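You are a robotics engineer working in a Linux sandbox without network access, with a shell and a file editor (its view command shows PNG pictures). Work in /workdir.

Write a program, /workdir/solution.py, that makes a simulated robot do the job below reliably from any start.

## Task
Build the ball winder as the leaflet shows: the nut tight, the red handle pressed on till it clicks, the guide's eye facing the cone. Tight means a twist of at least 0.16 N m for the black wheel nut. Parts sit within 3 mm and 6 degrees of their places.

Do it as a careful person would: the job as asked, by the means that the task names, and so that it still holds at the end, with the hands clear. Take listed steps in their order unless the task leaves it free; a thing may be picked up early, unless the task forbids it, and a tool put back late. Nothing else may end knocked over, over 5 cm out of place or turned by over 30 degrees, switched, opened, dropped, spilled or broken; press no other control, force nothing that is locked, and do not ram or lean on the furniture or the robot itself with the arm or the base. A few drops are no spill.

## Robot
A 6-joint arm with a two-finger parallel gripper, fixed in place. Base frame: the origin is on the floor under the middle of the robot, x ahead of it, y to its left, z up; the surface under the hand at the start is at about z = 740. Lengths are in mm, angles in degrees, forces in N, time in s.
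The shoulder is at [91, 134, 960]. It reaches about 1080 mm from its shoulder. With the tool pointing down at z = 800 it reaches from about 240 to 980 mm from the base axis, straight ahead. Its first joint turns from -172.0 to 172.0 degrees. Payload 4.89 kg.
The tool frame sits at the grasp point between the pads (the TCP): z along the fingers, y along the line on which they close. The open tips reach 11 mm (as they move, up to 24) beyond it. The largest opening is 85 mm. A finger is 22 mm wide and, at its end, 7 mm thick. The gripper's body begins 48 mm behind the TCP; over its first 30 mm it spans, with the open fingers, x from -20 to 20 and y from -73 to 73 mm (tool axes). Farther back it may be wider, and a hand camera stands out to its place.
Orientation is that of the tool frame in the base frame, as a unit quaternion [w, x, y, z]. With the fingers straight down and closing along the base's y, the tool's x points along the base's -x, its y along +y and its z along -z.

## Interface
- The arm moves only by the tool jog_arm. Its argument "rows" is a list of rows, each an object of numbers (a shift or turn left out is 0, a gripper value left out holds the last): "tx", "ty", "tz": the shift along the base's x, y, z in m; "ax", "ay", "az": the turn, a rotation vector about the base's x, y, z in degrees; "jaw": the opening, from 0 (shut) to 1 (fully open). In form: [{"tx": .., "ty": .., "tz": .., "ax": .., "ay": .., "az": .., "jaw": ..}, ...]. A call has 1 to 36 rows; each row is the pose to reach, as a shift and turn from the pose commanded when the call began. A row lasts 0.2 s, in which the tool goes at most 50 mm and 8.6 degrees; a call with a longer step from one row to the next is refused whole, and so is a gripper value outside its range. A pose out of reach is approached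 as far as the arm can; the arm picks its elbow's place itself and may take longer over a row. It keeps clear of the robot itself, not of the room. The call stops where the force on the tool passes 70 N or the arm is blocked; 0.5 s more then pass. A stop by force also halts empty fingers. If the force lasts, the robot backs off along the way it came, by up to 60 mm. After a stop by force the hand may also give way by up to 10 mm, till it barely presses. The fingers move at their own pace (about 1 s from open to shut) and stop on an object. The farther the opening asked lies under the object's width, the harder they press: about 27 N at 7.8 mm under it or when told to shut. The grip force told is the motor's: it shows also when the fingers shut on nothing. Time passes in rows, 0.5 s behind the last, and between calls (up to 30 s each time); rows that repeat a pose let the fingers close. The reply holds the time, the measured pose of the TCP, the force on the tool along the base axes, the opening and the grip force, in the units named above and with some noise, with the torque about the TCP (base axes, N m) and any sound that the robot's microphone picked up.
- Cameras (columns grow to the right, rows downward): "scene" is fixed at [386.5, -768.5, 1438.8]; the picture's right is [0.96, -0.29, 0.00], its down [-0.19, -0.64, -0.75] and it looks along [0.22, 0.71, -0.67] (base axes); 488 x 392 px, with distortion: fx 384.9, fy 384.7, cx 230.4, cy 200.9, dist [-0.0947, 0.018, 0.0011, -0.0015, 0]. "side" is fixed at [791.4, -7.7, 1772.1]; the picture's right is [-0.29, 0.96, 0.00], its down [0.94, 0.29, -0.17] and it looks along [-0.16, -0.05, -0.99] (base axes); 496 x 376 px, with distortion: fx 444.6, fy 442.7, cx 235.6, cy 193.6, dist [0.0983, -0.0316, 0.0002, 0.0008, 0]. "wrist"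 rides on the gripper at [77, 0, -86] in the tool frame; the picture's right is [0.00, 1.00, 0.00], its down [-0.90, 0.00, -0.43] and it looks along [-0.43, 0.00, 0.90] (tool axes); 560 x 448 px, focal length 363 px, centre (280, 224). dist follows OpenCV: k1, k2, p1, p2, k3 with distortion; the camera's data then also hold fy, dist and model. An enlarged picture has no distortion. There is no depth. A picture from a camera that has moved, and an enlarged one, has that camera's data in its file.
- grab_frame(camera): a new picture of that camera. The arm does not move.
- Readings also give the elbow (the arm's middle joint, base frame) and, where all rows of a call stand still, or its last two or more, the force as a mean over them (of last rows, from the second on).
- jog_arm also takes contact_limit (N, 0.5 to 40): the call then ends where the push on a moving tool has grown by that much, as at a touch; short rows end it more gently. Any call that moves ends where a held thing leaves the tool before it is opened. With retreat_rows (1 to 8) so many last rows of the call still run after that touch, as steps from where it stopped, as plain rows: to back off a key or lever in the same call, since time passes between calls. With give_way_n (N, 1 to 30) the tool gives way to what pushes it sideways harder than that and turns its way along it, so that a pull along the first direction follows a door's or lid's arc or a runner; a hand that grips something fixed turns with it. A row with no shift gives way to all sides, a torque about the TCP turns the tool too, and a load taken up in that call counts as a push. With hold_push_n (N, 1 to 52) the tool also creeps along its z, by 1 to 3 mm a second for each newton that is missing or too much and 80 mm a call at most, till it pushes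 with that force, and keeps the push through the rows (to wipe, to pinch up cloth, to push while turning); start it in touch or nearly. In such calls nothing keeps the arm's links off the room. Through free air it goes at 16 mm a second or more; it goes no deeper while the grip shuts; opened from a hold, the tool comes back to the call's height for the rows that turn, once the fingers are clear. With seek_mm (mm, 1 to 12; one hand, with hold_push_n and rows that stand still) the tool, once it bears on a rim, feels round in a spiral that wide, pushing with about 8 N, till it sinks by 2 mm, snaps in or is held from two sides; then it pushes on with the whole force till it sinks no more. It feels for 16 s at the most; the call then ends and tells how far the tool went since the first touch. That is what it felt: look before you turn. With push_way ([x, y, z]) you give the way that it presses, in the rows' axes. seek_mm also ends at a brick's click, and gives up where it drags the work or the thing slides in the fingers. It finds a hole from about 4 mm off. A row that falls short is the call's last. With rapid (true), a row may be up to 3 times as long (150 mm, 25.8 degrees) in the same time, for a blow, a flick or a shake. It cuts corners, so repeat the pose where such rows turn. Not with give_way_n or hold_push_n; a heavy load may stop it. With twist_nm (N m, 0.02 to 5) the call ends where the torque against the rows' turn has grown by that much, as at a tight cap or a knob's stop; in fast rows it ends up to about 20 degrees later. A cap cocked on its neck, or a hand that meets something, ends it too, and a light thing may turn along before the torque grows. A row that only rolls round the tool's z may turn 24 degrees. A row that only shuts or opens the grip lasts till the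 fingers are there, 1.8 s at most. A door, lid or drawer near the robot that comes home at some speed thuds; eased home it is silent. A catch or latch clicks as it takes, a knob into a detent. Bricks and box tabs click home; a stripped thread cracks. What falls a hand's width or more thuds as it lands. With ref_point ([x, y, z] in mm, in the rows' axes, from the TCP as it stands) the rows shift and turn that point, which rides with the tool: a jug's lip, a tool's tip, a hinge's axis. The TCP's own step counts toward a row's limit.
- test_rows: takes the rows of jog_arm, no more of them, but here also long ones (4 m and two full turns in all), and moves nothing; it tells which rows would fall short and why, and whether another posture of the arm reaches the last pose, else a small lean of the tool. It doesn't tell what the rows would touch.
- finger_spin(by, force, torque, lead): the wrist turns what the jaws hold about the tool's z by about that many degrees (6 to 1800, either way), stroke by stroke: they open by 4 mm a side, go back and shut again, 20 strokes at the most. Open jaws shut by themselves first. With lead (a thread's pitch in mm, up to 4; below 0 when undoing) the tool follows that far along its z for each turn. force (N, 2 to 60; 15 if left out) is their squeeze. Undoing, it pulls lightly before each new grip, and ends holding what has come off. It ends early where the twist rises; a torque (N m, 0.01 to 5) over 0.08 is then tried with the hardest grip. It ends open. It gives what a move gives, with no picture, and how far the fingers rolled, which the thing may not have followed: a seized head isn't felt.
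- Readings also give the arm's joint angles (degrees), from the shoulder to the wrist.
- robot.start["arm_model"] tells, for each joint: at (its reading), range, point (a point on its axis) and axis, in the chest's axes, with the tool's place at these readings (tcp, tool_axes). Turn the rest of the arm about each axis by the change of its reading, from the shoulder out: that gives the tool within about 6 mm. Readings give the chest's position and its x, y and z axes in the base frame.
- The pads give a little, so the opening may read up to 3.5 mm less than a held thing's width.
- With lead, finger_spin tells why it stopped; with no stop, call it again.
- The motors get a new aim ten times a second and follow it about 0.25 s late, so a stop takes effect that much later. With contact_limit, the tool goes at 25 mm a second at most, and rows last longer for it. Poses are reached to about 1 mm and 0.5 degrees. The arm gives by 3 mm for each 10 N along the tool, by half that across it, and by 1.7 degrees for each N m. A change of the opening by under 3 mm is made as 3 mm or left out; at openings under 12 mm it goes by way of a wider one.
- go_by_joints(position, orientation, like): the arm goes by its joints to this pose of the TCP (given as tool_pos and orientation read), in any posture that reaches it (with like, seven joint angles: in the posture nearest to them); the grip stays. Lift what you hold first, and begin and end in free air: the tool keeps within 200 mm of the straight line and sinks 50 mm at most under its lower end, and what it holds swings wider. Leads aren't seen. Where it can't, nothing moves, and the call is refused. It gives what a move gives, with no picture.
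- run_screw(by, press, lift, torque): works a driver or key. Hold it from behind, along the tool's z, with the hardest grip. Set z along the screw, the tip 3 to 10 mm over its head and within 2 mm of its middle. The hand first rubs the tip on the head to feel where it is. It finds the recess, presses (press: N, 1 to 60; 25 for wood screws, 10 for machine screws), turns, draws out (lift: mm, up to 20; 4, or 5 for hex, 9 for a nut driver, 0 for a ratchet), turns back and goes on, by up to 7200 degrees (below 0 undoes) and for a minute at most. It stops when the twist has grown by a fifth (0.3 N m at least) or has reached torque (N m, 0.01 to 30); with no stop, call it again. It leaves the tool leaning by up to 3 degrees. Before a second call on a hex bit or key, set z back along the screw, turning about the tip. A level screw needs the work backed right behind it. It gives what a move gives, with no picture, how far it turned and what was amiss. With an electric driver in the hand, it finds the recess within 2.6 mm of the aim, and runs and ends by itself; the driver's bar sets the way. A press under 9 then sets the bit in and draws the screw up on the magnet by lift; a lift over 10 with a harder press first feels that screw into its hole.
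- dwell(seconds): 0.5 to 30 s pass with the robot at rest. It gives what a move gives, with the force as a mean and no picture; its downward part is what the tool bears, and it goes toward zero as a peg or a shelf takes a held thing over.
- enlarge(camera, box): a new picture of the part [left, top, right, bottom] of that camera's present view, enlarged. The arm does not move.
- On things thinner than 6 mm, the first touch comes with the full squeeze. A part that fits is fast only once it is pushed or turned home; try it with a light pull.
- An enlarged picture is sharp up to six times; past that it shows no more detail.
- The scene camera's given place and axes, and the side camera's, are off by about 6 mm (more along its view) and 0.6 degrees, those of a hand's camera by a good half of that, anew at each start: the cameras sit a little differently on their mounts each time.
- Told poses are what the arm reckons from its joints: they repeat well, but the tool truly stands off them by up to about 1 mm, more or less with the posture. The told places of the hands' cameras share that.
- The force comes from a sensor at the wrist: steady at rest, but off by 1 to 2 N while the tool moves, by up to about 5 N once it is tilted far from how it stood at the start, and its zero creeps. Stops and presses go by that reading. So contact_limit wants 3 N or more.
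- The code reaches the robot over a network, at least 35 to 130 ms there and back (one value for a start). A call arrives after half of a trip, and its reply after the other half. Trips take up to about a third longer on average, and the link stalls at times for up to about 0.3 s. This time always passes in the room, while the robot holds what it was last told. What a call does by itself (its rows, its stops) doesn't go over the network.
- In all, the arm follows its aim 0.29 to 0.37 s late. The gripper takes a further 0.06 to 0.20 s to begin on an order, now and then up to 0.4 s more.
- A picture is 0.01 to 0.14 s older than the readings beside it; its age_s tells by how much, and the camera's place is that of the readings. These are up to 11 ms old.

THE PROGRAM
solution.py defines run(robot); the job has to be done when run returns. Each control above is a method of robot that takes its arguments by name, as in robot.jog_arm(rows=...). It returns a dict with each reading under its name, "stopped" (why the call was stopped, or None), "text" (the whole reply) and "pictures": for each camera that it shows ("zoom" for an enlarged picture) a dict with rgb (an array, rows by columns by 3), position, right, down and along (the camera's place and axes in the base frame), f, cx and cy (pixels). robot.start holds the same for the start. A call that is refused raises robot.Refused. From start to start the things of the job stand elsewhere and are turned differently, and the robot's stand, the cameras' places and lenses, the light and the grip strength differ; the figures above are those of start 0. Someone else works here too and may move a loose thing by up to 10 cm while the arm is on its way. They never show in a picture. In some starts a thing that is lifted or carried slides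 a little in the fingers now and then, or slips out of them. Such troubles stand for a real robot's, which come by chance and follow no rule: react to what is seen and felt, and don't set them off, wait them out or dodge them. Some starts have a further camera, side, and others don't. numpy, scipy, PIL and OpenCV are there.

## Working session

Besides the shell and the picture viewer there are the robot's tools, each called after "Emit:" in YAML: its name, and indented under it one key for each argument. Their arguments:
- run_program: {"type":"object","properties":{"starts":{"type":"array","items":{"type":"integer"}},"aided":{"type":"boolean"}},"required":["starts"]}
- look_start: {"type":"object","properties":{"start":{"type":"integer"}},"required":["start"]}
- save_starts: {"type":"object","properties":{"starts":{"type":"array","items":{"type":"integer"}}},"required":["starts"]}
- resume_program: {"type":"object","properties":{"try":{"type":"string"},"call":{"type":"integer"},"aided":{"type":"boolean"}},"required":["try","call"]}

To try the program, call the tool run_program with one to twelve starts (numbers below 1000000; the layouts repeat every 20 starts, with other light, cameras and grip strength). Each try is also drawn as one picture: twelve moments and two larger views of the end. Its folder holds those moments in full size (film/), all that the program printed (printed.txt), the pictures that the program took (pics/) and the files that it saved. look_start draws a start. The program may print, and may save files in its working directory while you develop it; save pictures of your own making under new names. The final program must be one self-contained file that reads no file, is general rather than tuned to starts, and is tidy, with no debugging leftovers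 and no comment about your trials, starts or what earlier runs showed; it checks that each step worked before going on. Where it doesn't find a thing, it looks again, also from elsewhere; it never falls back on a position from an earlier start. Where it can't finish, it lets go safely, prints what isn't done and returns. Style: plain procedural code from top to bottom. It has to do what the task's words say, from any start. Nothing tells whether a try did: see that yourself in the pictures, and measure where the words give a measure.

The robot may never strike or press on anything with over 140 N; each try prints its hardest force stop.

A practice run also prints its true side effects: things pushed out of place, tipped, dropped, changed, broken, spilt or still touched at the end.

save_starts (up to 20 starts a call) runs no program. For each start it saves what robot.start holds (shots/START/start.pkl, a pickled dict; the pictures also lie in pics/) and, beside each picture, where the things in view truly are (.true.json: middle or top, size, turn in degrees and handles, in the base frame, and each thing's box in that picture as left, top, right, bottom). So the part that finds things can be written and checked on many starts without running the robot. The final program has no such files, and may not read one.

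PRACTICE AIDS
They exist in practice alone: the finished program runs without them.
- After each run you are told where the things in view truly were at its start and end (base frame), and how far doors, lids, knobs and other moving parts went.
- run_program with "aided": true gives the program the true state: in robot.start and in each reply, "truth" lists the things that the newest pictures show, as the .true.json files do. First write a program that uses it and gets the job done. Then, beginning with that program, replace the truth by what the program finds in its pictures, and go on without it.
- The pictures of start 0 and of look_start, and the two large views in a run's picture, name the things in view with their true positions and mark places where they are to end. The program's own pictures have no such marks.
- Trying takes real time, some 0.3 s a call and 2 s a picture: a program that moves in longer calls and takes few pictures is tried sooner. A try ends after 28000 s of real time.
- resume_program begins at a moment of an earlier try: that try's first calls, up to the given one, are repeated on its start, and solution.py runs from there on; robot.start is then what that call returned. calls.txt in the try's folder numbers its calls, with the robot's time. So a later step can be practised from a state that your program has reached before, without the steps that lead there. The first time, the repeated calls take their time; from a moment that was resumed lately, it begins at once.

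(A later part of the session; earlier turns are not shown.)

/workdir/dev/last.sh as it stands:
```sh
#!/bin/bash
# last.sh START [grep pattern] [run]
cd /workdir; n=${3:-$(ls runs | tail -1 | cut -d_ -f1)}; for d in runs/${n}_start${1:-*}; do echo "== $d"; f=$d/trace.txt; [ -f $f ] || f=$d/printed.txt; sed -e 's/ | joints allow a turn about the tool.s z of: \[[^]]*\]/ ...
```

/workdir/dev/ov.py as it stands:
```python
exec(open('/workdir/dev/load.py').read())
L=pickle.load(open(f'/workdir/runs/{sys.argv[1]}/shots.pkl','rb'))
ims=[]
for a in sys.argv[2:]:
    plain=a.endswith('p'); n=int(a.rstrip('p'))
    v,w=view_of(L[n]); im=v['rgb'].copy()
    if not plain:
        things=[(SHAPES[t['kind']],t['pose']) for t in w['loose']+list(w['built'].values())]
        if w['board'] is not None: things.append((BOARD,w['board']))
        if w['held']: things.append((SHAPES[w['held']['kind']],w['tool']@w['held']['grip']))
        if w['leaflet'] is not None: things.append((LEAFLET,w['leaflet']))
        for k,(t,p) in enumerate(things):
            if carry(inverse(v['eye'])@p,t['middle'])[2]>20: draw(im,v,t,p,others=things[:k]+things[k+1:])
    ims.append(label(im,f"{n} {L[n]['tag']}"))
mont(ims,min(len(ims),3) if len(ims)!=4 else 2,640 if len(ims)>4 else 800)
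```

```bash
cd /workdir; dev/last.sh 5 | sed -n '/SLIP/,/down/p'; dev/last.sh 5 | sed -n '/PLAN cone/,/misfit cone/p';  dev/last.sh 6 | sed -n '/PLAN guide/,$p'; dev/last.sh '*' 'bare|seek|stopped \[|twist \[|press'
```

```text
 SLIP bush [784.57 69.34 817.11 | yaw -0.1 tilt 0.4>-113] F: [-0.8, 0.1, -0.2] | row 14: the held thing left the tool #31
>> Trying again: the bush has slipped out of the fingers.
 F: [-0.8, 0.1, -0.2] | row 14: the held thing left the tool #31
 examined bush 0.85 0.83 [799.37 101.09 757.41 | yaw 0.0 tilt 0.0>-121] #33
 PLAN bush 43 -15 0 [711.49 389.72 764.91 | yaw -165.0 tilt 180.0>-81] #33
 look again bush [ 0.18 0.5 -0. ] [711.67 390.22 739.41 | yaw 0.0 tilt 0.0>86] 1.0 #34
 gripped bush 28.1 34.5 [-0.02 0.51 25.58 | yaw -149.7 tilt 179.8>98] #34
 in hand still [-0.03 -0.13 -0.15] [ 0.01 0.02 -0. ] 1.0 28.1 #35
 in hand slid [ 0.02 -0.1 -0.23] [ 0.02 0.01 -0. ] 1.0 28.1 #35
 in hand tipped [ 0.07 -0.07 -0.31] [ 0.17 -0.03 -0.01] 1.0 28.1 #35
 down [-0.06 0.30 -0.03 | yaw -0.1 tilt 0.1>-157] F: [0.1, -0.2, 1.1] | row 21: touch #35
 PLAN cone 50 75 -15 [645.78 21.39 794.52 | yaw 165.0 tilt 165.0>-15] #54
 look again cone [1.42 0.28 0. ] [645.20 22.21 739.41 | yaw -0.0 tilt 0.0>-11] 0.97 #55
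 gripped cone 35.6 34.4 [16.02 0.31 52.72 | yaw 89.8 tilt 164.9>180] #55
 in hand still [-0.51 0.05 -0.15] [ 0.12 0.11 -0.04] 0.19 35.2 #56
 in hand slid [ 0.05 -0.33 -8.46] [-0.14 -0.03 0.01] 0.25 35.2 #56
 in hand tipped [-5.51 -0.19 -2.33] [-1.48 6.34 -2.08] 0.37 35.2 #56
>> Trying again: the cone does not sit right in the fingers.
 F: [1.7, -1.0, 0.0] #56
 in hand still [-0.09 0.03 0.01] [ 0. 0.03 -0. ] 0.09 34.8 #57
 in hand slid [ 0.12 0.1 -11.24] [ 0.04 -0.01 -0. ] 0.23 34.8 #57
 in hand tipped [-7.23 1.78 -1.37] [ 3.27 11.37 -0.01] 0.83 34.8 #57
 set down [0.02 -0.36 0.96 | yaw 0.2 tilt 0.2>169] F: [1.2, -1.7, 1.3] | row 11: touch #57
 look again cone [ 1.54 -0.4 0. ] [646.74 21.81 739.41 | yaw 75.0 tilt 0.0>-4] 0.75 #58
 PLAN cone 50 0 -15 [648.75 21.27 794.52 | yaw 165.0 tilt 165.0>-15] #59
 look again cone [ 3.58 -0.38 0. ] [650.32 21.43 739.41 | yaw 75.0 tilt 0.0>-2] 0.09 #60
>> Trying again: the cone is not where it was.
 F: [1.3, -0.3, 0.7] #60
 examined cone 0.76 1.0 [672.75 -41.63 739.41 | yaw -0.0 tilt 0.0>109] #62
 PLAN cone 50 75 -15 [674.76 -42.17 794.52 | yaw 165.0 tilt 165.0>-15] #62
 look again cone [ 1.37 -0.29 0. ] [674.12 -41.93 739.41 | yaw -0.0 tilt 0.0>99] 0.95 #63
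 gripped cone 35.2 35.0 [15.99 -0.16 52.75 | yaw 90.0 tilt 165.3>-179] #63
 in hand still [-0.56 0.14 0.27] [ 0.01 0.1 -0.04] 0.61 35.2 #64
 in hand slid [-0.97 0.2 0.95] [ 0.04 0.25 -0.09] 0.74 35.2 #64
 in hand tipped [-1.6 0.32 1.29] [ 0.01 -0.13 -0.01] 0.8 35.2 #64
 down [-0.12 -0.05 30.68 | yaw 0.0 tilt 0.2>-25] F: [1.5, 0.8, 0.8] | row 10: touch #64
 in hand still [-0.29 0.11 0.2 ] [-0. 0.05 -0.03] 0.83 35.2 #65
 in hand slid [-0.35 0.13 0.25] [ 0.01 0.06 -0.03] 0.83 35.2 #65
 in hand tipped [-0.55 0.13 0.28] [ 0.01 -0.63 0.21] 0.8 35.2 #65
 seek [-1.43 -3.21 22.92 | yaw 0.1 tilt 0.9>-7] F: [1.2, 0.1, 2.8] | mean force: [1.75, 1.36, 7.14] | the tool went since the first touch: [2.9, -2.5, -7.0] | row 1: it sank and bears again, or is held from two sides #65
 in hand still [0.45 0.18 0.21] [ 0.02 -0.19 0.06] 0.74 35.2 #66
 in hand slid [0.36 0.32 0.57] [ 0.07 -0.19 0.07] 0.78 35.2 #66
 in hand tipped [ 1.24 0.08 -0.07] [ 0.18 -3.56 1.34] 0.81 35.2 #66
 down [-0.06 -0.66 30.48 | yaw 0.0 tilt 0.4>124] F: [1.8, -0.5, 1.9] | row 7: touch #66
 in hand still [0.15 0.07 0.1 ] [ 0.03 -0.14 0.04] 0.78 35.2 #67
 in hand slid [0.06 0.16 0.37] [ 0.06 -0.13 0.04] 0.78 35.2 #67
 in hand tipped [ 0.83 -0.06 -0.26] [ 0.19 -3.44 1.25] 0.83 35.2 #67
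 seek [-1.84 -1.60 21.23 | yaw -0.1 tilt 0.4>108] F: [1.1, 0.8, 2.0] | mean force: [1.65, 1.35, 6.57] | the tool went since the first touch: [0.8, -4.3, -7.9] | row 1: it sank and bears again, or is held from two sides #67
 in hand still [-0.25 -0.05 0.03] [-0.05 -0.04 0.01] 0.8 35.2 #68
 in hand slid [-0.28 -0.04 0.08] [-0.05 -0.03 -0. ] 0.8 35.2 #68
 in hand tipped [-0.07 -0.18 -0.25] [-0. -1.87 0.64] 0.81 35.2 #68
 down [0.17 -0.53 30.65 | yaw 0.0 tilt 0.2>41] F: [1.2, -0.6, 0.1] | row 7: touch #68
 in hand still [-0.05 0.02 0.04] [-0. -0.08 0.02] 0.82 35.2 #69
 in hand slid [-0.08 0.04 0.12] [ 0.01 -0.06 0.01] 0.83 35.2 #69
 in hand tipped [ 0.19 -0.12 -0.3 ] [ 0.08 -1.95 0.68] 0.82 35.2 #69
 seek [0.52 -2.20 1.54 | yaw 0.3 tilt 0.1>20] F: [-1.5, 1.7, 8.3] | mean force: [2.51, 1.12, 7.35] | the tool went since the first touch: [1.9, 0.3, -0.6] #69
 misfit cone 0.93 3.11 [0.06 -0.60 1.01 | yaw 2.9 tilt 1.1>91] 0.88 #70
 PLAN cone 50 75 15 [783.01 84.35 862.81 | yaw -104.4 tilt 145.3>-94] #70
 look again cone [ 0.52 -0.1 -0. ] [785.02 67.35 810.34 | yaw 92.3 tilt 20.0>92] 1.0 #71
 gripped cone 35.2 34.4 [-16.02 -0.37 52.82 | yaw 89.9 tilt 165.2>-1] #71
 misfit cone 0.56 -0.38 [-0.19 -0.37 0.53 | yaw -0.4 tilt 0.1>-90] 1.0 #72
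 PLAN guide 33 0 -30 [472.37 -75.12 813.89 | yaw 118.2 tilt 150.0>-62] #59
 look again guide [-0.22 -1.92 0. ] [476.40 -84.97 739.11 | yaw 116.9 tilt 0.0>-161] 0.98 #60
 gripped guide 18.0 27.6 [29.64 0.07 69.89 | yaw 0.1 tilt 150.0>180] #60
 SLIP guide [684.93 50.86 783.42 | yaw 90.0 tilt 0.2>24] F: [-1.0, 0.0, 0.8] | row 15: the held thing left the tool #60
>> Trying again: the guide has slipped out of the fingers.
 F: [-1.0, 0.0, 0.8] | row 15: the held thing left the tool #60
 examined guide 0.68 0.93 [583.16 94.84 748.45 | yaw -30.3 tilt 87.0>-120] #62
 PLAN guide 33 0 -45 [543.72 27.39 766.53 | yaw 59.7 tilt 138.0>60] #62
 look again guide [-1.24 -0.46 -0. ] [581.92 94.38 748.45 | yaw -30.1 tilt 87.0>-120] 0.96 #63
 gripped guide 18.0 27.3 [46.16 -0.02 65.76 | yaw 90.0 tilt 135.0>180] #63
 in hand still [ 0.44 -0.14 -0.05] [-0.01 -0.11 0. ] 0.88 18.0 #64
 in hand slid [ 0.39 -0.14 -0.07] [-0.01 -0.07 0.01] 0.87 18.0 #64
 in hand tipped [ 0.85 -0.16 0.03] [-0.01 1.04 -0.03] 0.91 18.0 #64
 down [0.11 -0.14 13.07 | yaw 0.1 tilt 0.2>157] F: [-2.5, 0.9, -0.1] | row 10: touch #64
 in hand still [ 0.37 -0.04 -0.1 ] [-0.03 -0.09 -0.01] 0.85 18.0 #65
 in hand slid [ 0.31 -0.03 -0.12] [-0.03 -0.06 -0.01] 0.85 18.0 #65
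 in hand tipped [ 0.83 -0.07 -0.05] [-0.05 0.88 -0.04] 0.89 18.0 #65
 seek [-0.58 0.78 -1.49 | yaw -1.2 tilt 2.0>156] F: [-2.2, 6.6, 6.3] | mean force: [-2.31, 1.46, 7.68] | the tool went since the first touch: [-2.0, -3.0, -1.7] #65
 misfit guide 1.52 1.07 [-0.14 -0.14 1.52 | yaw 1.1 tilt 0.0>-174] 0.79 #66
 misfit handle -0.04 2.56 [-0.68 1.86 -0.04 | yaw 2.6 tilt 0.0>-142] 1.0 #67
 misfit cone 1.35 0.94 [0.10 -0.32 1.48 | yaw 0.9 tilt 0.3>90] 0.88 #68
>> The ball winder is built.
== runs/015_start10
 twist [ 0. -0. -0.7] 0.0 F: [0.0, 0.0, 0.3] | row 3: the torque grew by the amount asked #41
 press 22 -0.15 F: [-0.1, 0.0, 2.5] | heard: snap | row 10: touch #53
== runs/015_start11
 bare nut 0.11 #26
 twist [ 0. -0. -0.47] 0.0 F: [-0.3, -0.2, -0.4] | row 4: the torque grew by the amount asked #46
 press 22 -0.49 F: [0.2, 0.9, 2.9] | heard: snap | row 11: touch #63
== runs/015_start3
 twist [-0.01 -0.11 -3.91] 0.0 F: [-0.2, -0.2, -0.7] | row 8: the torque grew by the amount asked #40
 press 22 -0.18 F: [-0.3, -1.1, 2.9] | heard: snap | row 11: touch #52
== runs/015_start4
 bare nut 0.12 #16
 bare nut 0.11 #39
 twist [ 0. -0. -0.68] 0.0 F: [0.2, -0.7, 0.6] | row 3: the torque grew by the amount asked #45
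== runs/015_start5
 seek [-0.82 0.58 -0.53 | yaw -0.2 tilt 1.1>143] F: [1.1, 0.0, 1.9] | mean force: [-0.11, 0.39, 5.3] | the tool went since the first touch: [-1.2, 0.9, -0.3] | row 1: it sank and bears again, or is held from two sides #40
 twist [ 0. -0. -1.28] 0.0 F: [0.3, -0.4, 0.2] | row 4: the torque grew by the amount asked #48
 seek [-1.43 -3.21 22.92 | yaw 0.1 tilt 0.9>-7] F: [1.2, 0.1, 2.8] | mean force: [1.75, 1.36, 7.14] | the tool went since the first touch: [2.9, -2.5, -7.0] | row 1: it sank and bears again, or is held from two sides #65
 seek [-1.84 -1.60 21.23 | yaw -0.1 tilt 0.4>108] F: [1.1, 0.8, 2.0] | mean force: [1.65, 1.35, 6.57] | the tool went since the first touch: [0.8, -4.3, -7.9] | row 1: it sank and bears again, or is held from two sides #67
 seek [0.52 -2.20 1.54 | yaw 0.3 tilt 0.1>20] F: [-1.5, 1.7, 8.3] | mean force: [2.51, 1.12, 7.35] | the tool went since the first touch: [1.9, 0.3, -0.6] #69
 seek [0.15 1.29 10.43 | yaw -1.0 tilt 0.4>-13] F: [-0.2, 3.2, 6.5] | mean force: [-0.62, -0.79, 7.56] | the tool went since the first touch: [0.9, 0.2, -1.4] #76
 seek [-2.67 -3.04 -7.28 | yaw -0.2 tilt 0.8>44] F: [-0.5, -0.6, 2.2] | mean force: [-0.82, -0.6, 6.37] | the tool went since the first touch: [-2.4, 2.2, -20.8] | row 1: it sank and bears again, or is held from two sides #78
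 press 22 -0.27 F: [0.9, -1.3, 2.4] | heard: snap | row 11: touch #78
== runs/015_start6
 seek [-0.62 -0.25 -0.96 | yaw -0.0 tilt 0.7>-144] F: [0.0, -0.2, -0.2] | mean force: [-0.72, -0.56, 5.07] | the tool went since the first touch: [-0.7, -0.6, -0.7] | row 1: it sank and bears again, or is held from two sides #29
 seek [-0.41 0.29 -0.52 | yaw -0.1 tilt 0.9>-173] F: [0.1, 0.3, 1.0] | mean force: [-2.31, 1.11, 4.2] | the tool went since the first touch: [-0.9, -0.1, -1.2] | row 1: it sank and bears again, or is held from two sides #37
 twist [-0.11 0.02 -0.81] 0.0 F: [-0.3, -0.4, 0.1] | row 3: the torque grew by the amount asked #45
 press 22 -0.03 F: [-0.4, -1.4, 2.6] | heard: snap | row 10: touch #57
 seek [-0.58 0.78 -1.49 | yaw -1.2 tilt 2.0>156] F: [-2.2, 6.6, 6.3] | mean force: [-2.31, 1.46, 7.68] | the tool went since the first touch: [-2.0, -3.0, -1.7] #65
== runs/015_start7
 seek [-0.75 -0.04 -0.24 | yaw -0.3 tilt 1.0>-173] F: [0.1, 0.4, 0.8] | mean force: [-0.94, 0.54, 5.05] | the tool went since the first touch: [-1.0, 0.0, -0.2] | row 1: it sank and bears again, or is held from two sides #37
 twist [ 0.16 0.2 -0.7 ] 0.0 F: [-0.1, -0.4, 0.0] | row 4: the torque grew by the amount asked #49
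 press 22 -0.3 F: [-0.5, -0.9, 3.4] | heard: snap | row 10: touch #61
== runs/015_start8
 twist [-0. 0. -0.47] 0.0 F: [0.4, -0.8, -0.5] | row 4: the torque grew by the amount asked #42
 press 22 0.37 F: [0.1, -1.3, 2.9] | heard: snap | row 10: touch #54
== runs/015_start9
 bare nut 0.14 #19
 twist [-0.01 -0.11 -0.35] 0.0 F: [-0.6, -0.8, 0.6] | row 3: the torque grew by the amount asked #41
 press 22 -0.12 F: [-0.6, -1.5, 2.9] | heard: snap | row 11: touch #53
```

View /workdir/runs/015_start4/film.png

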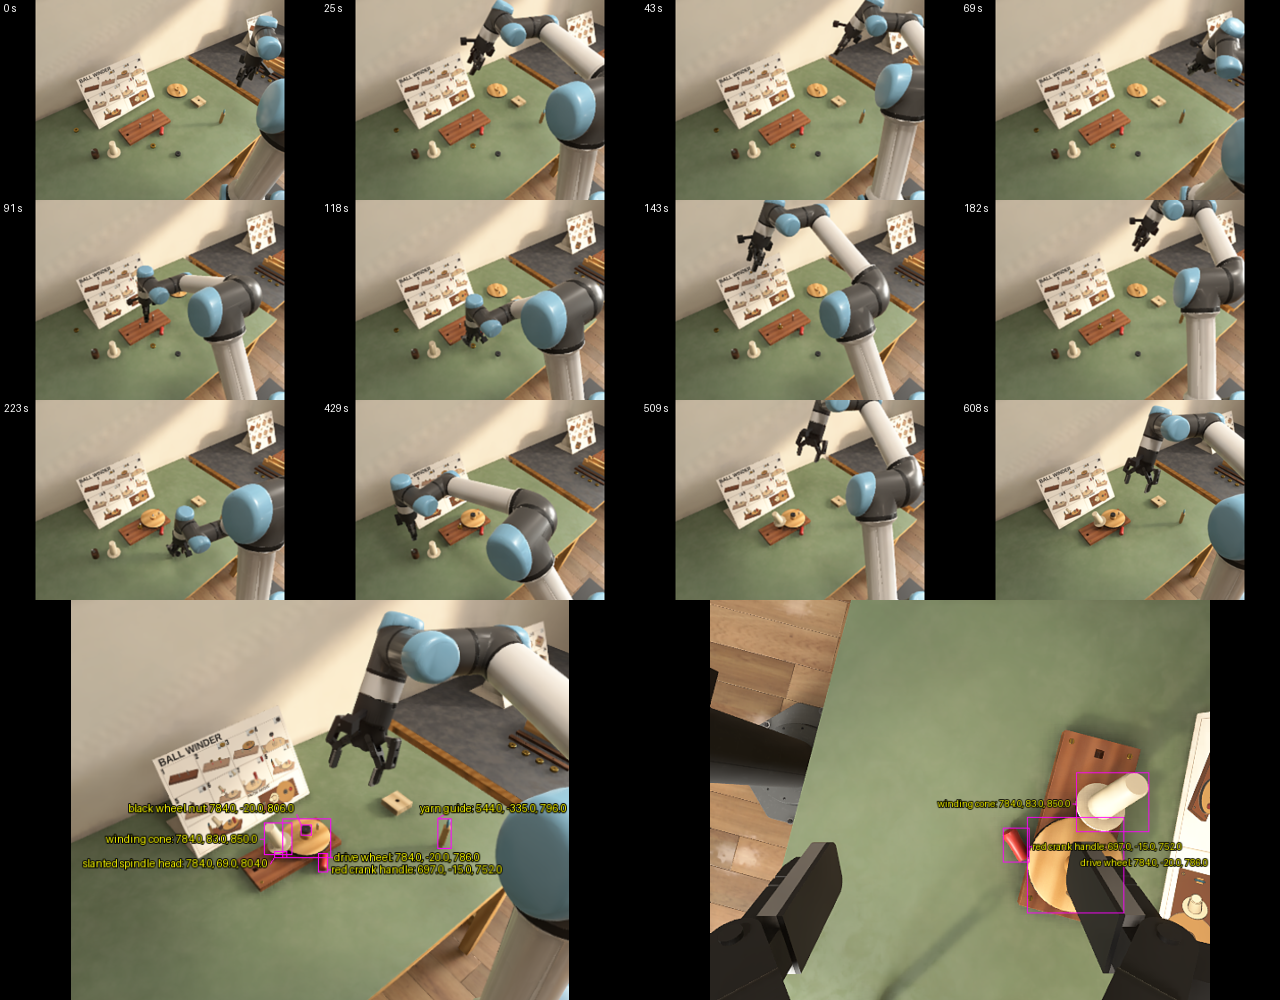

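```bash
cd /workdir; dev/last.sh 5 | sed -n '/PLAN handle/,/misfit handle/p'; python3 dev/ov.py 015_start5 56 57 64 75 77 78
```

```text
 PLAN handle 37 150 45 [606.62 -93.08 766.87 | yaw 148.5 tilt 137.0>-31] #73
 look again handle [0.2 0.35 0. ] [633.49 -109.06 750.44 | yaw 148.5 tilt 88.0>149] 0.99 #74
 gripped handle 22.0 34.6 [-11.78 0.38 32.88 | yaw -141.0 tilt 135.1>-0] #74
 in hand still [ 0.52 -0.5 -0.04] [-0.23 -0.15 -0.01] 0.56 22.0 #75
 in hand slid [ -0.23 0.16 -23.63] [0.23 0.2 0. ] 0.59 22.0 #75
 in hand tipped [-5.54 8.5 -9.66] [4.36 2.71 0.05] 0.89 22.0 #75
 down [0.36 0.68 11.71 | yaw 0.1 tilt 0.3>-50] F: [-0.9, -1.1, 0.6] | row 11: touch #75
 in hand still [-0.05 -0.04 0.05] [0.01 0.01 0. ] 0.91 22.0 #76
 in hand slid [-0.03 -0.05 0.5 ] [ 0.03 0.02 -0. ] 0.96 22.0 #76
 in hand tipped [-0.07 -0.04 0.31] [ 0.05 0.05 -0.01] 0.96 22.0 #76
 seek [0.15 1.29 10.43 | yaw -1.0 tilt 0.4>-13] F: [-0.2, 3.2, 6.5] | mean force: [-0.62, -0.79, 7.56] | the tool went since the first touch: [0.9, 0.2, -1.4] #76
 in hand still [ 0.15 -0.06 -0.02] [ 0. 0.01 -0.01] 0.21 22.0 #77
 in hand slid [ 0.15 -0.34 -9.58] [0.05 0.03 0. ] 0.36 22.0 #77
 in hand tipped [ 2.23 -4.1 3.36] [-1.63 -0.9 -0.05] 0.99 22.0 #77
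 down [-0.21 -0.00 13.57 | yaw -0.1 tilt 0.4>43] F: [-0.5, 0.2, 0.3] | row 12: touch #77
 in hand still [ 0.02 -0.01 0.04] [-0.01 -0.02 -0. ] 0.97 22.0 #78
 in hand slid [ 0.02 -0.01 0.02] [-0.02 -0.02 -0. ] 0.97 22.0 #78
 in hand tipped [ 2.06 -2.81 7.88] [-1.51 -0.92 -0.09] 1.0 22.0 #78
 seek [-2.67 -3.04 -7.28 | yaw -0.2 tilt 0.8>44] F: [-0.5, -0.6, 2.2] | mean force: [-0.82, -0.6, 6.37] | the tool went since the first touch: [-2.4, 2.2, -20.8] | row 1: it sank and bears again, or is held from two sides #78
 press 22 -0.27 F: [0.9, -1.3, 2.4] | heard: snap | row 11: touch #78
 misfit handle 0.07 -0.21 [-0.74 -0.15 0.07 | yaw -0.2 tilt 0.0>164] 1.0 #79
```

View /workdir/pics/m.png

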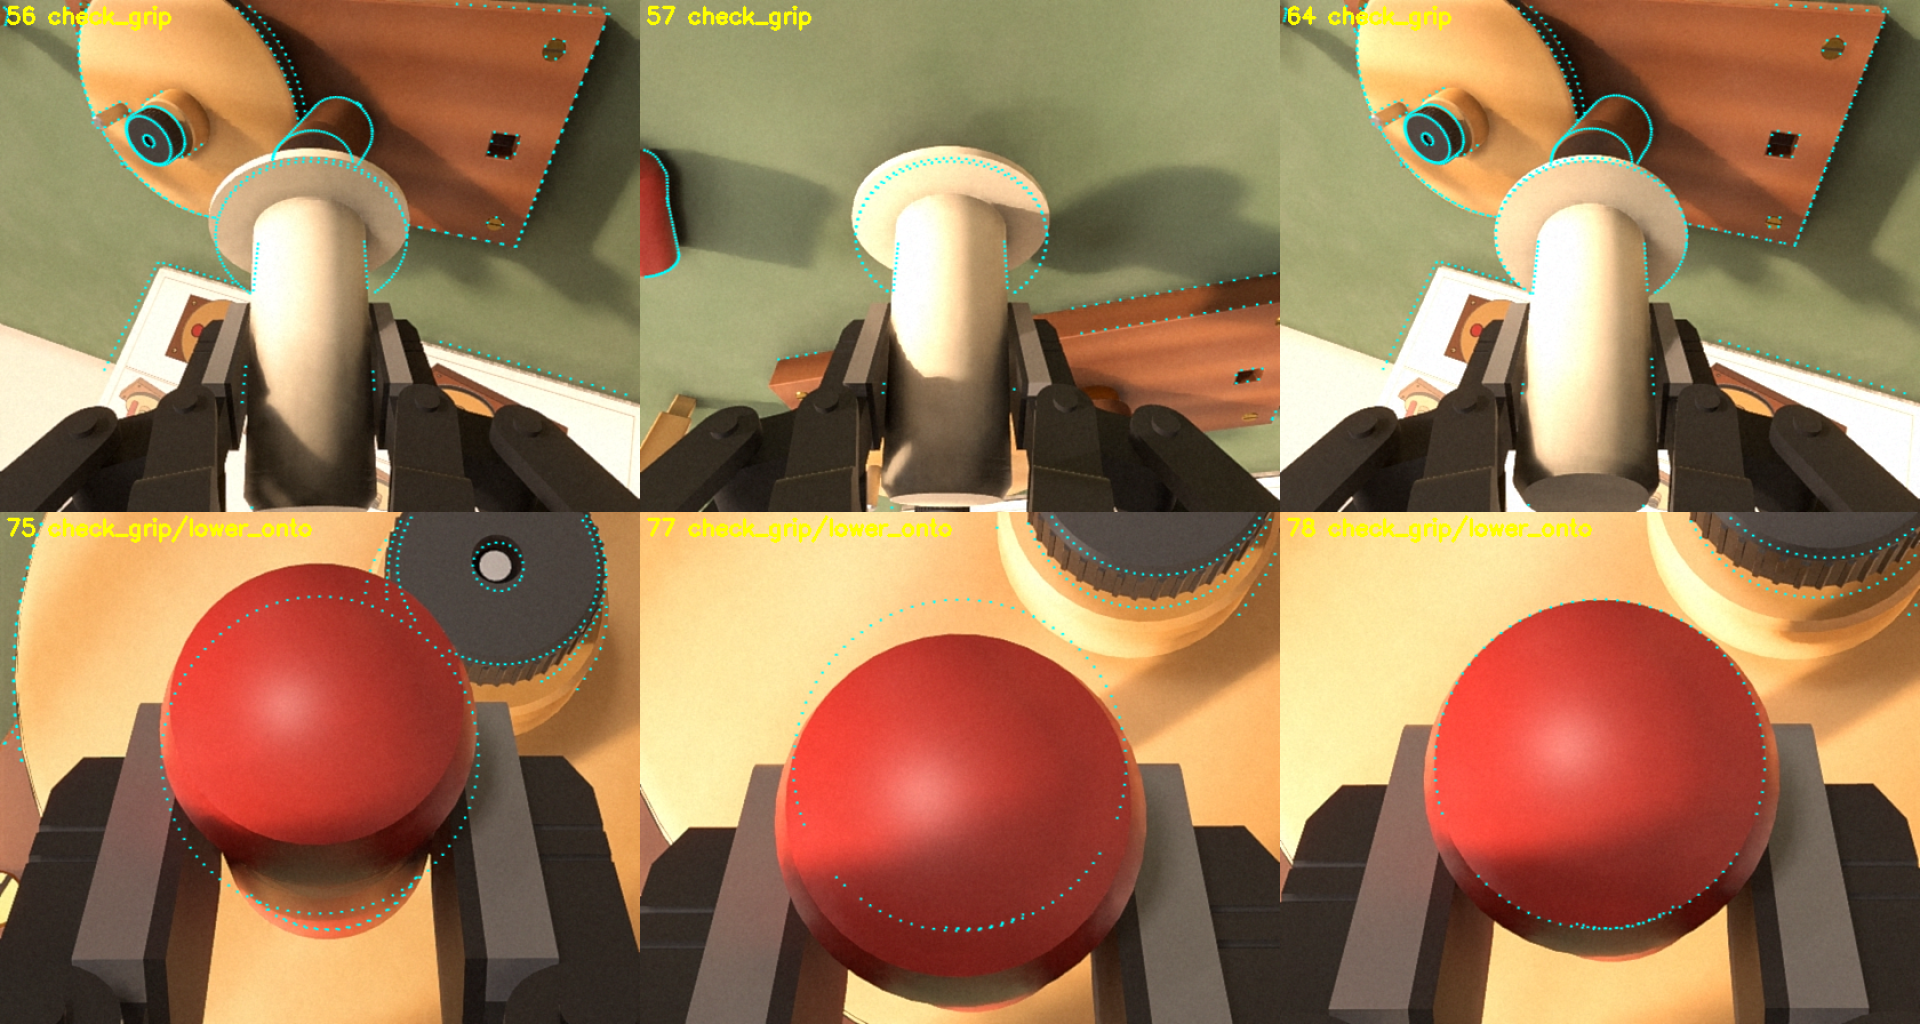

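```bash
cd /workdir; wc -l src/*.py; cat src/a_geom.py src/b_kit.py src/c_fit.py
```

```text
   94 src/a_geom.py
  106 src/b_kit.py
  156 src/c_fit.py
  265 src/d_arm.py
  204 src/e_see.py
  191 src/f_find.py
  202 src/g_grip.py
  216 src/h_job.py
   13 src/y_world.py
   44 src/z_run.py
 1491 total
import functools

import cv2
import numpy as np
from scipy.spatial import ConvexHull
from scipy.spatial.transform import Rotation

# ---------------------------------------------------------------- frames

X, Y, Z = np.eye(3)


def shift(x=0.0, y=0.0, z=0.0):
    frame = np.eye(4)
    frame[:3, 3] = x, y, z
    return frame


def turn(vector):
    """Frame turned by a rotation vector in degrees."""
    frame = np.eye(4)
    frame[:3, :3] = cv2.Rodrigues(np.radians(np.asarray(vector, float)))[0]
    return frame


def nudge(six):
    return shift(*six[:3]) @ turn(six[3:6])


def inverse(frame):
    result = np.eye(4)
    result[:3, :3] = frame[:3, :3].T
    result[:3, 3] = -frame[:3, :3].T @ frame[:3, 3]
    return result


def carry(frame, points):
    return np.asarray(points, float) @ frame[:3, :3].T + frame[:3, 3]


def turn_between(a, b):
    """Rotation vector (degrees, base axes) that takes frame a to frame b."""
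    return Rotation.from_matrix(b[:3, :3] @ a[:3, :3].T).as_rotvec(degrees=True)


def bearing(vector):
    return float(np.degrees(np.arctan2(vector[1], vector[0])))


def wrap(angle):
    return (angle + 180.0) % 360.0 - 180.0


def angle_between(a, b):
    return float(np.degrees(np.arccos(np.clip(a @ b / np.linalg.norm(a) / np.linalg.norm(b), -1, 1))))


# ---------------------------------------------------------------- shapes


def ring(radius, z, x=0.0, y=0.0, corners=40):
    a = np.arange(corners) * 2 * np.pi / corners
    return np.stack([x + radius * np.cos(a), y + radius * np.sin(a), np.full(corners, float(z))], 1)


def lathe(profile, x=0.0, y=0.0, corners=40):
    return np.vstack([ring(radius, z, x, y, corners) for radius, z in profile])


def oblong(x0, x1, y0, y1, z):
    return np.array([[x0, y0, z], [x1, y0, z], [x1, y1, z], [x0, y1, z]], float)


def block(x0, x1, y0, y1, z0, z1):
    return np.vstack([oblong(x0, x1, y0, y1, z0), oblong(x0, x1, y0, y1, z1)])


def shape(solids, rims=()):
    """A thing as convex solids, plus closed lines that show on its faces."""
    pieces = list(solids) + list(rims)
    ends = np.cumsum([0] + [len(p) for p in pieces])
    spans = [np.arange(a, b) for a, b in zip(ends, ends[1:])]
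    points = np.vstack(pieces)
    middle = (points.min(0) + points.max(0)) / 2
    return {"points": points, "solids": spans[:len(solids)], "rims": spans[len(solids):],
            "faces": [np.unique(ConvexHull(s).equations.round(5), axis=0) for s in solids],
            "middle": middle, "radius": np.linalg.norm(points - middle, axis=1).max()}


def distances(thing, points):
    """Distance of each point (thing's frame) from the thing; negative inside."""
    return np.min([(points @ faces[:, :3].T + faces[:, 3]).max(1) for faces in thing["faces"]], axis=0)


# ---------------------------------------------------------------- the kit
# A part's frame sits in the middle of its underside, z up its axis.  The board's frame sits in the
# middle of its top face, y pointing from the wheel's pin to the guide's socket.

BOARD_HEIGHT = 18.0
WHEEL_PIN, SPINDLE_PIN, SOCKET = -55.2, 33.6, 117.05
SLANT = shift(z=42) @ turn(20 * Y)
CRANK = shift(42, 0, 14)
HANDLE_LENGTH = 50.8


def slanted_rim(radius):
    rim = ring(radius, 0)
    rim[:, 2] = SLANT[2, 3] - rim[:, 0] * SLANT[0, 2] / SLANT[2, 2]
    return rim


def eye_ring():
    loops = [ring(11.5 + 2.9 * np.cos(a), 2.9 * np.sin(a), corners=28) for a in np.radians([-90, -45, 0, 45, 90])]
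    return carry(shift(z=96.3) @ turn(90 * Y), np.vstack(loops))


BOARD = shape(
    [block(-60, 60, -140.2, 140.2, -BOARD_HEIGHT + 0.5, -1),
     lathe([(4.95, 0), (4.95, 33), (4, 33.9)], y=SPINDLE_PIN, corners=20),
     lathe([(4.95, 0), (4.95, 40.8), (4.5, 41.3)], y=WHEEL_PIN, corners=20),
     lathe([(3, 39), (3, 51.4), (2.4, 52)], y=WHEEL_PIN, corners=16)],
    [oblong(-60, 60, -140.2, 140.2, -1), oblong(-6.25, 6.25, SOCKET - 6.25, SOCKET + 6.25, -0.9)]
    + [ring(4.15, 0, 46.05 * a, 125.05 * b, 16) for a in (1, -1) for b in (1, -1)])
FITTINGS = shape([BOARD["points"][span] for span in BOARD["solids"][1:]], [BOARD["points"][BOARD["rims"][1]]])
CRANK_PIN = shape([lathe([(3.9, 13), (3.9, 34.9), (3.2, 35.6)], x=42, corners=16)], [ring(3.2, 35.6, x=42, corners=16)])

SHAPES = {
    "bush": shape([lathe([(13.5, 0), (14, 0.5), (14, 9.5), (13.5, 10)])], [ring(5.27, 10), ring(5.27, 0)]),
    "wheel": shape([lathe([(70, 1.6), (70, 11.6), (62, 13)], corners=64), lathe([(17, 0), (17, 28.7), (16, 29.7)]),
                    CRANK_PIN["points"][CRANK_PIN["solids"][0]]],
                   [ring(70, 11.6, corners=64), ring(5.2, 29.7)]),
    "nut": shape([lathe([(14.1, 3.3), (14.1, 13), (13, 14)]), lathe([(7, 0), (7, 5)], corners=20)],
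                 [ring(3.3, 14, corners=20), ring(13, 14)]),
    "spindle": shape([np.vstack([ring(17.2, 0), ring(18.1, 0.9), slanted_rim(17.7)]),
                      carry(SLANT, lathe([(5, 0), (5, 29), (4, 30)], corners=20))], [slanted_rim(17.7)]),
    "cone": shape([lathe([(34.2, 0), (34.2, 2.3)]), lathe([(19.1, 2), (15.6, 82), (13, 85.2)])], [ring(34.2, 2.3)]),
    "handle": shape([lathe([(10.7, 0), (11, 0.5), (11, 31)]),
                     lathe([(9, 15), (11, 29.7), (12.5, 42), (10.9, 47.8), (6.5, HANDLE_LENGTH)])],
                    [ring(10.9, 0), ring(4.2, 0, corners=20)]),
    "guide": shape([block(-6, 6, -6, 6, 0, 15), block(-8.95, 8.95, -8.95, 8.95, 14.2, 82.9), eye_ring()]),
    "offcut": shape([block(-35, 35, -35, 35, 0, 22)], [oblong(-35, 35, -35, 35, 22)]),
}
LEAFLET = shape([np.vstack([oblong(0, 3, -210, 210, 0), oblong(132, 135, -210, 210, 265)])])
LEAFLET_ROOM = shape([np.vstack([oblong(-4, 195, -215, 215, 0), oblong(128, 145, -215, 215, 270)]),
                      block(205, 600, -900, 900, 0, 1200)])
UNSEEN = shape([block(-1500, 1500, -1500, 1500, -300, 0)])


def lying(tilt, spin=0.0):
    return turn(tilt * Y) @ turn(spin * Z)


# rests: the ways a thing can lie, the usual one first.  zone: the stretch of its axis where the pads may bear,
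# width: its width there.  entry: how far above its seat it is clear of its pin or socket.
PARTS = {
    "bush": {"colours": ["brass", "glare"], "rests": [lying(0), lying(90)], "round": True,
             "width": 28, "zone": (2, 10), "entry": 34},
    "wheel": {"colours": ["beech", "glare"], "rests": [lying(0)], "round": False,
              "width": 34, "zone": (15.5, 30), "entry": 43},
    "nut": {"colours": ["black"], "rests": [lying(0), lying(90), lying(180)], "round": True,
            "width": 28, "zone": (4, 14), "entry": 12},
    "spindle": {"colours": ["walnut"], "rests": [lying(0)] + [lying(90, a) for a in range(0, 360, 45)], "round": False,
                "width": 36, "zone": (15, 36), "entry": 24},
    "cone": {"colours": ["cream", "glare"], "rests": [lying(0), lying(103)], "round": True,
             "width": 35, "zone": (30, 60), "entry": 30},
    "handle": {"colours": ["red"], "rests": [lying(88), lying(0), lying(180)], "round": True,
               "width": 22, "zone": (7, 30), "entry": 22},
    "guide": {"colours": ["beech", "blue"], "rests": [lying(0), lying(90), lying(87, 90)], "round": False,
              "width": 18, "zone": (48, 82), "entry": 14},
    "offcut": {"colours": ["pine", "cream", "glare"], "rests": [lying(0)], "round": False},
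}

# Colours as seen against the bench: log(red / green), log(blue / green), log(green); a spread for each.
COLOURS = {
    "bench": [((0, 0, -0.15), (0.03, 0.045, 0.5))],
    "brass": [((0.33, -0.55, -0.2), (0.07, 0.2, 0.4)), ((0.17, -0.28, 0.4), (0.07, 0.12, 0.3)),
              ((0.2, -0.6, -0.6), (0.08, 0.25, 0.4))],
    "beech": [((0.34, -0.18, 0.1), (0.045, 0.07, 0.3)), ((0.25, -0.1, 0.5), (0.05, 0.07, 0.15))],
    "pine": [((0.22, 0.0, 0.25), (0.03, 0.05, 0.25))],
    "cream": [((0.14, 0.13, 0.45), (0.04, 0.07, 0.25))],
    "black": [((0.12, 0.22, -0.75), (0.04, 0.06, 0.35))],
    "walnut": [((0.4, -0.05, -0.9), (0.11, 0.15, 0.25))],
    "red": [((1.05, 0.1, -0.6), (0.18, 0.1, 0.4))],
    "blue": [((-0.2, 0.33, -0.15), (0.2, 0.09, 0.35))],
    "teak": [((0.57, -0.05, -0.25), (0.08, 0.09, 0.25))],
}

# The job in the leaflet's order: for each step the kind of part, what it goes on, and its place there.
STEPS = {
    "spindle's bush": ("bush", "board", shift(0, SPINDLE_PIN, 0)),
    "wheel's bush": ("bush", "board", shift(0, WHEEL_PIN, 0)),
    "wheel": ("wheel", "board", shift(0, WHEEL_PIN, 10) @ turn(-90 * Z)),
    "nut": ("nut", "board", shift(0, WHEEL_PIN, 41.3)),
    "spindle": ("spindle", "board", shift(0, SPINDLE_PIN, 10) @ turn(90 * Z)),
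    "cone": ("cone", "spindle", SLANT),
    "handle": ("handle", "wheel", CRANK),
    "guide": ("guide", "board", shift(0, SOCKET, -14) @ turn(90 * Z)),
}


# ---------------------------------------------------------------- fitting shapes to pictures


def pixels(view, points):
    """Pixel places of points given in the camera's frame."""
    return points[..., :2] / np.maximum(points[..., 2:], 1.0) * view["f"] + view["middle"]


def sample(image, places):
    flat = places.reshape(-1, places.shape[-2], 2).astype(np.float32)
    values = cv2.remap(image, flat[..., 0], flat[..., 1], cv2.INTER_LINEAR, borderMode=cv2.BORDER_REPLICATE)
    return values.reshape(places.shape[:-1] + image.shape[2:])


def hidden(points, thing, pose, margin):
    """Which points (camera's frame) the thing covers, grown by the margin."""
    back = inverse(pose)
    local, eye = carry(back, points), back[:3, 3]
    covered = np.zeros(len(points), bool)
    for faces in thing["faces"]:
        near = faces[:, :3] @ eye + faces[:, 3] - margin
        far = local @ faces[:, :3].T + faces[:, 3] - margin
        cut = near / np.where(np.abs(near - far) < 1e-9, 1e-9, near - far)
        enter = np.where(near > 0, np.where(far > 0, 2.0, cut), 0.0).max(1)
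        leave = np.where((near <= 0) & (far > 0), cut, 1.0).min(1)
        covered |= enter < leave
    return covered


def outline(thing, pose, view, covers):
    """Points (thing's frame) on the edges that the camera should see, and their normals in the picture."""
    flat = pixels(view, carry(pose, thing["points"]))
    loops = [span[cv2.convexHull(flat[span].astype(np.float32), returnPoints=False).ravel()]
             for span in thing["solids"]] + thing["rims"]
    first, second = np.concatenate(loops), np.concatenate([np.roll(loop, -1) for loop in loops])
    step = flat[second] - flat[first]
    length = np.linalg.norm(step, axis=1) + 1e-9
    ends = np.cumsum(length)
    along = np.arange(0.0, ends[-1], max(np.clip(ends[-1] / 500, 1.0, 5.0), ends[-1] / 4000))
    index = np.searchsorted(ends, along)
    share = (1 - (ends[index] - along) / length[index])[:, None]
    points = thing["points"][first[index]] * (1 - share) + thing["points"][second[index]] * share
    normal = (step / length[:, None])[index][:, ::-1] * [1, -1]
    ahead = carry(pose, points)
    place = pixels(view, ahead)
    seen = (place > 3).all(1) & (place < view["size"] - 4).all(1) & (ahead[:, 2] > 30)
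    seen[seen] = ~hidden(ahead[seen], thing, pose, -0.25)
    for other, other_pose, margin in covers:
        seen[seen] = ~hidden(ahead[seen], other, other_pose, margin)
    return points[seen], normal[seen]


def contrast(view, places, normal, blur):
    """Colour step across the normals; places is (..., points, 2)."""
    if blur not in view["slopes"]:
        smooth = cv2.GaussianBlur(view["lab"], (0, 0), blur)
        view["slopes"][blur] = [cv2.Sobel(smooth, cv2.CV_32F, k, 1 - k, scale=blur / 3.2) for k in (1, 0)]
    across, down = view["slopes"][blur]
    return np.linalg.norm(sample(across, places) * normal[:, :1] + sample(down, places) * normal[:, 1:], axis=-1)


def nearest_edges(view, place, normal, reach):
    """Offset along each normal to the best edge within reach (pixels), and a weight for it."""
    offsets = np.arange(-np.ceil(reach) - 1, np.ceil(reach) + 1.1, 0.5)
    power = contrast(view, place + offsets[:, None, None] * normal, normal, 1.0)
    inner = power[1:-1]
    peaks = (inner >= power[:-2]) & (inner > power[2:])
    merit = np.sqrt(inner) * peaks * np.exp(-0.5 * (offsets[1:-1, None] / reach) ** 2)
    best, column = merit.argmax(0) + 1, np.arange(len(place))
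    before, top, after = (power[np.clip(best + k, 0, len(offsets) - 1), column] for k in (-2, 0, 2))
    offset = offsets[best] + np.clip(0.5 * (before - after) / np.minimum(before - 2 * top + after, -1e-6), -1, 1)
    return offset, np.clip((top - 1.8) / 5.0, 0, 1) * (merit.max(0) > 0)


def linearise(thing, view, placing, x, covers):
    """The outline's pixels and normals, their change with each unknown, and the size of a pixel in mm."""
    pose = placing(x, view)
    points, normal = outline(thing, pose, view, covers(view))
    if len(points) < 12:
        return None
    ahead = carry(pose, points)
    place = pixels(view, ahead)
    change = [pixels(view, carry(placing(x + 0.01 * unit, view), points)) - place for unit in np.eye(len(x))]
    return place, normal, np.array(change) / 0.01, ahead[:, 2].mean() / view["f"]


def rough_fit(thing, view, placing, spread, covers):
    """Random search for the unknowns that lay the outline on the strongest edges."""
    draws = np.random.default_rng(0).uniform(-1, 1, (900, len(spread)))
    draws[0] = 0
    x = np.zeros(len(spread))
    for width, blur_mm in ((2.0, 1.2), (0.8, 0.7), (0.3, 0.4)):
        line = linearise(thing, view, placing, x, covers)
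        if line is None:
            break
        place, normal, change, scale = line
        thin = slice(None, None, 1 + len(place) // 160)
        steps = draws * spread * width
        moved = place[thin] + np.einsum("hk,knc->hnc", steps, change[:, thin])
        power = contrast(view, moved, normal[thin], float(np.clip(round(blur_mm / scale), 1, 8)))
        stray = (((x + steps) / np.maximum(spread, 1e-6)) ** 2).sum(1)
        x = x + steps[((power / (power + 12.0)).mean(1) - 0.002 * stray).argmax()]
    return x


def fine_fit(thing, views, placing, spread, covers, x=None, reaches=(1.5, 1.0, 0.7, 0.5, 0.5)):
    """Robust least squares on the edges; gives the unknowns and the share of the outline that lies on edges."""
    spread = np.maximum(spread, 1e-4)
    x = np.zeros(len(spread)) if x is None else x
    quality = 0.0
    for reach in reaches:
        slopes, gaps, weights, slack = [], [], [], []
        for view in views:
            line = linearise(thing, view, placing, x, covers)
            if line is None:
                continue
            place, normal, change, scale = line
            offset, weight = nearest_edges(view, place, normal, max(reach / scale, 1.5))
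            slopes.append((change * normal).sum(2).T * scale)
            gaps.append(offset * scale)
            weights.append(weight)
            slack.append(np.full(len(place), max(0.4, scale)))
        if not gaps:
            return x, 0.0
        slopes, gaps, weights, slack = map(np.concatenate, (slopes, gaps, weights, slack))
        noise = np.maximum(reach, slack) / 2.5
        step = np.zeros(len(x))
        for _ in range(6):
            trust = weights / (noise ** 2 + (gaps - slopes @ step) ** 2) * 40 * len(views) / len(gaps)
            step = np.linalg.solve((slopes.T * trust) @ slopes + np.diag(spread ** -2.0),
                                   (slopes.T * trust) @ gaps - x / spread ** 2)
        x = x + step
        quality = float(np.mean((weights > 0.15) & (np.abs(gaps - slopes @ step) < slack)))
    return x, quality


def refine(thing, view, pose, spread, axes=None, others=(), rough=True):
    """Better pose (base frame) of a thing in one picture, and how well it fits.

    spread: how far it may shift (mm) and turn (degrees) in the given frame, by default the base's axes at
    its middle.  others: (shape, pose) of things that may stand in front of it.
    """
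    axes = shift(*carry(pose, thing["middle"])) if axes is None else axes
    before, after = inverse(view["eye"]) @ axes, inverse(axes) @ pose
    covered = view["covers"] + [(other, inverse(view["eye"]) @ at, 0.6) for other, at in others]
    spread = np.asarray(spread, float)

    def placing(x, _):
        return before @ nudge(x) @ after

    starts = [np.zeros(6)] + ([rough_fit(thing, view, placing, spread, lambda _: covered)] if rough else [])
    x, quality = max((fine_fit(thing, [view], placing, spread, lambda _: covered, start) for start in starts),
                     key=lambda result: result[1])
    return axes @ nudge(x) @ after, quality
```

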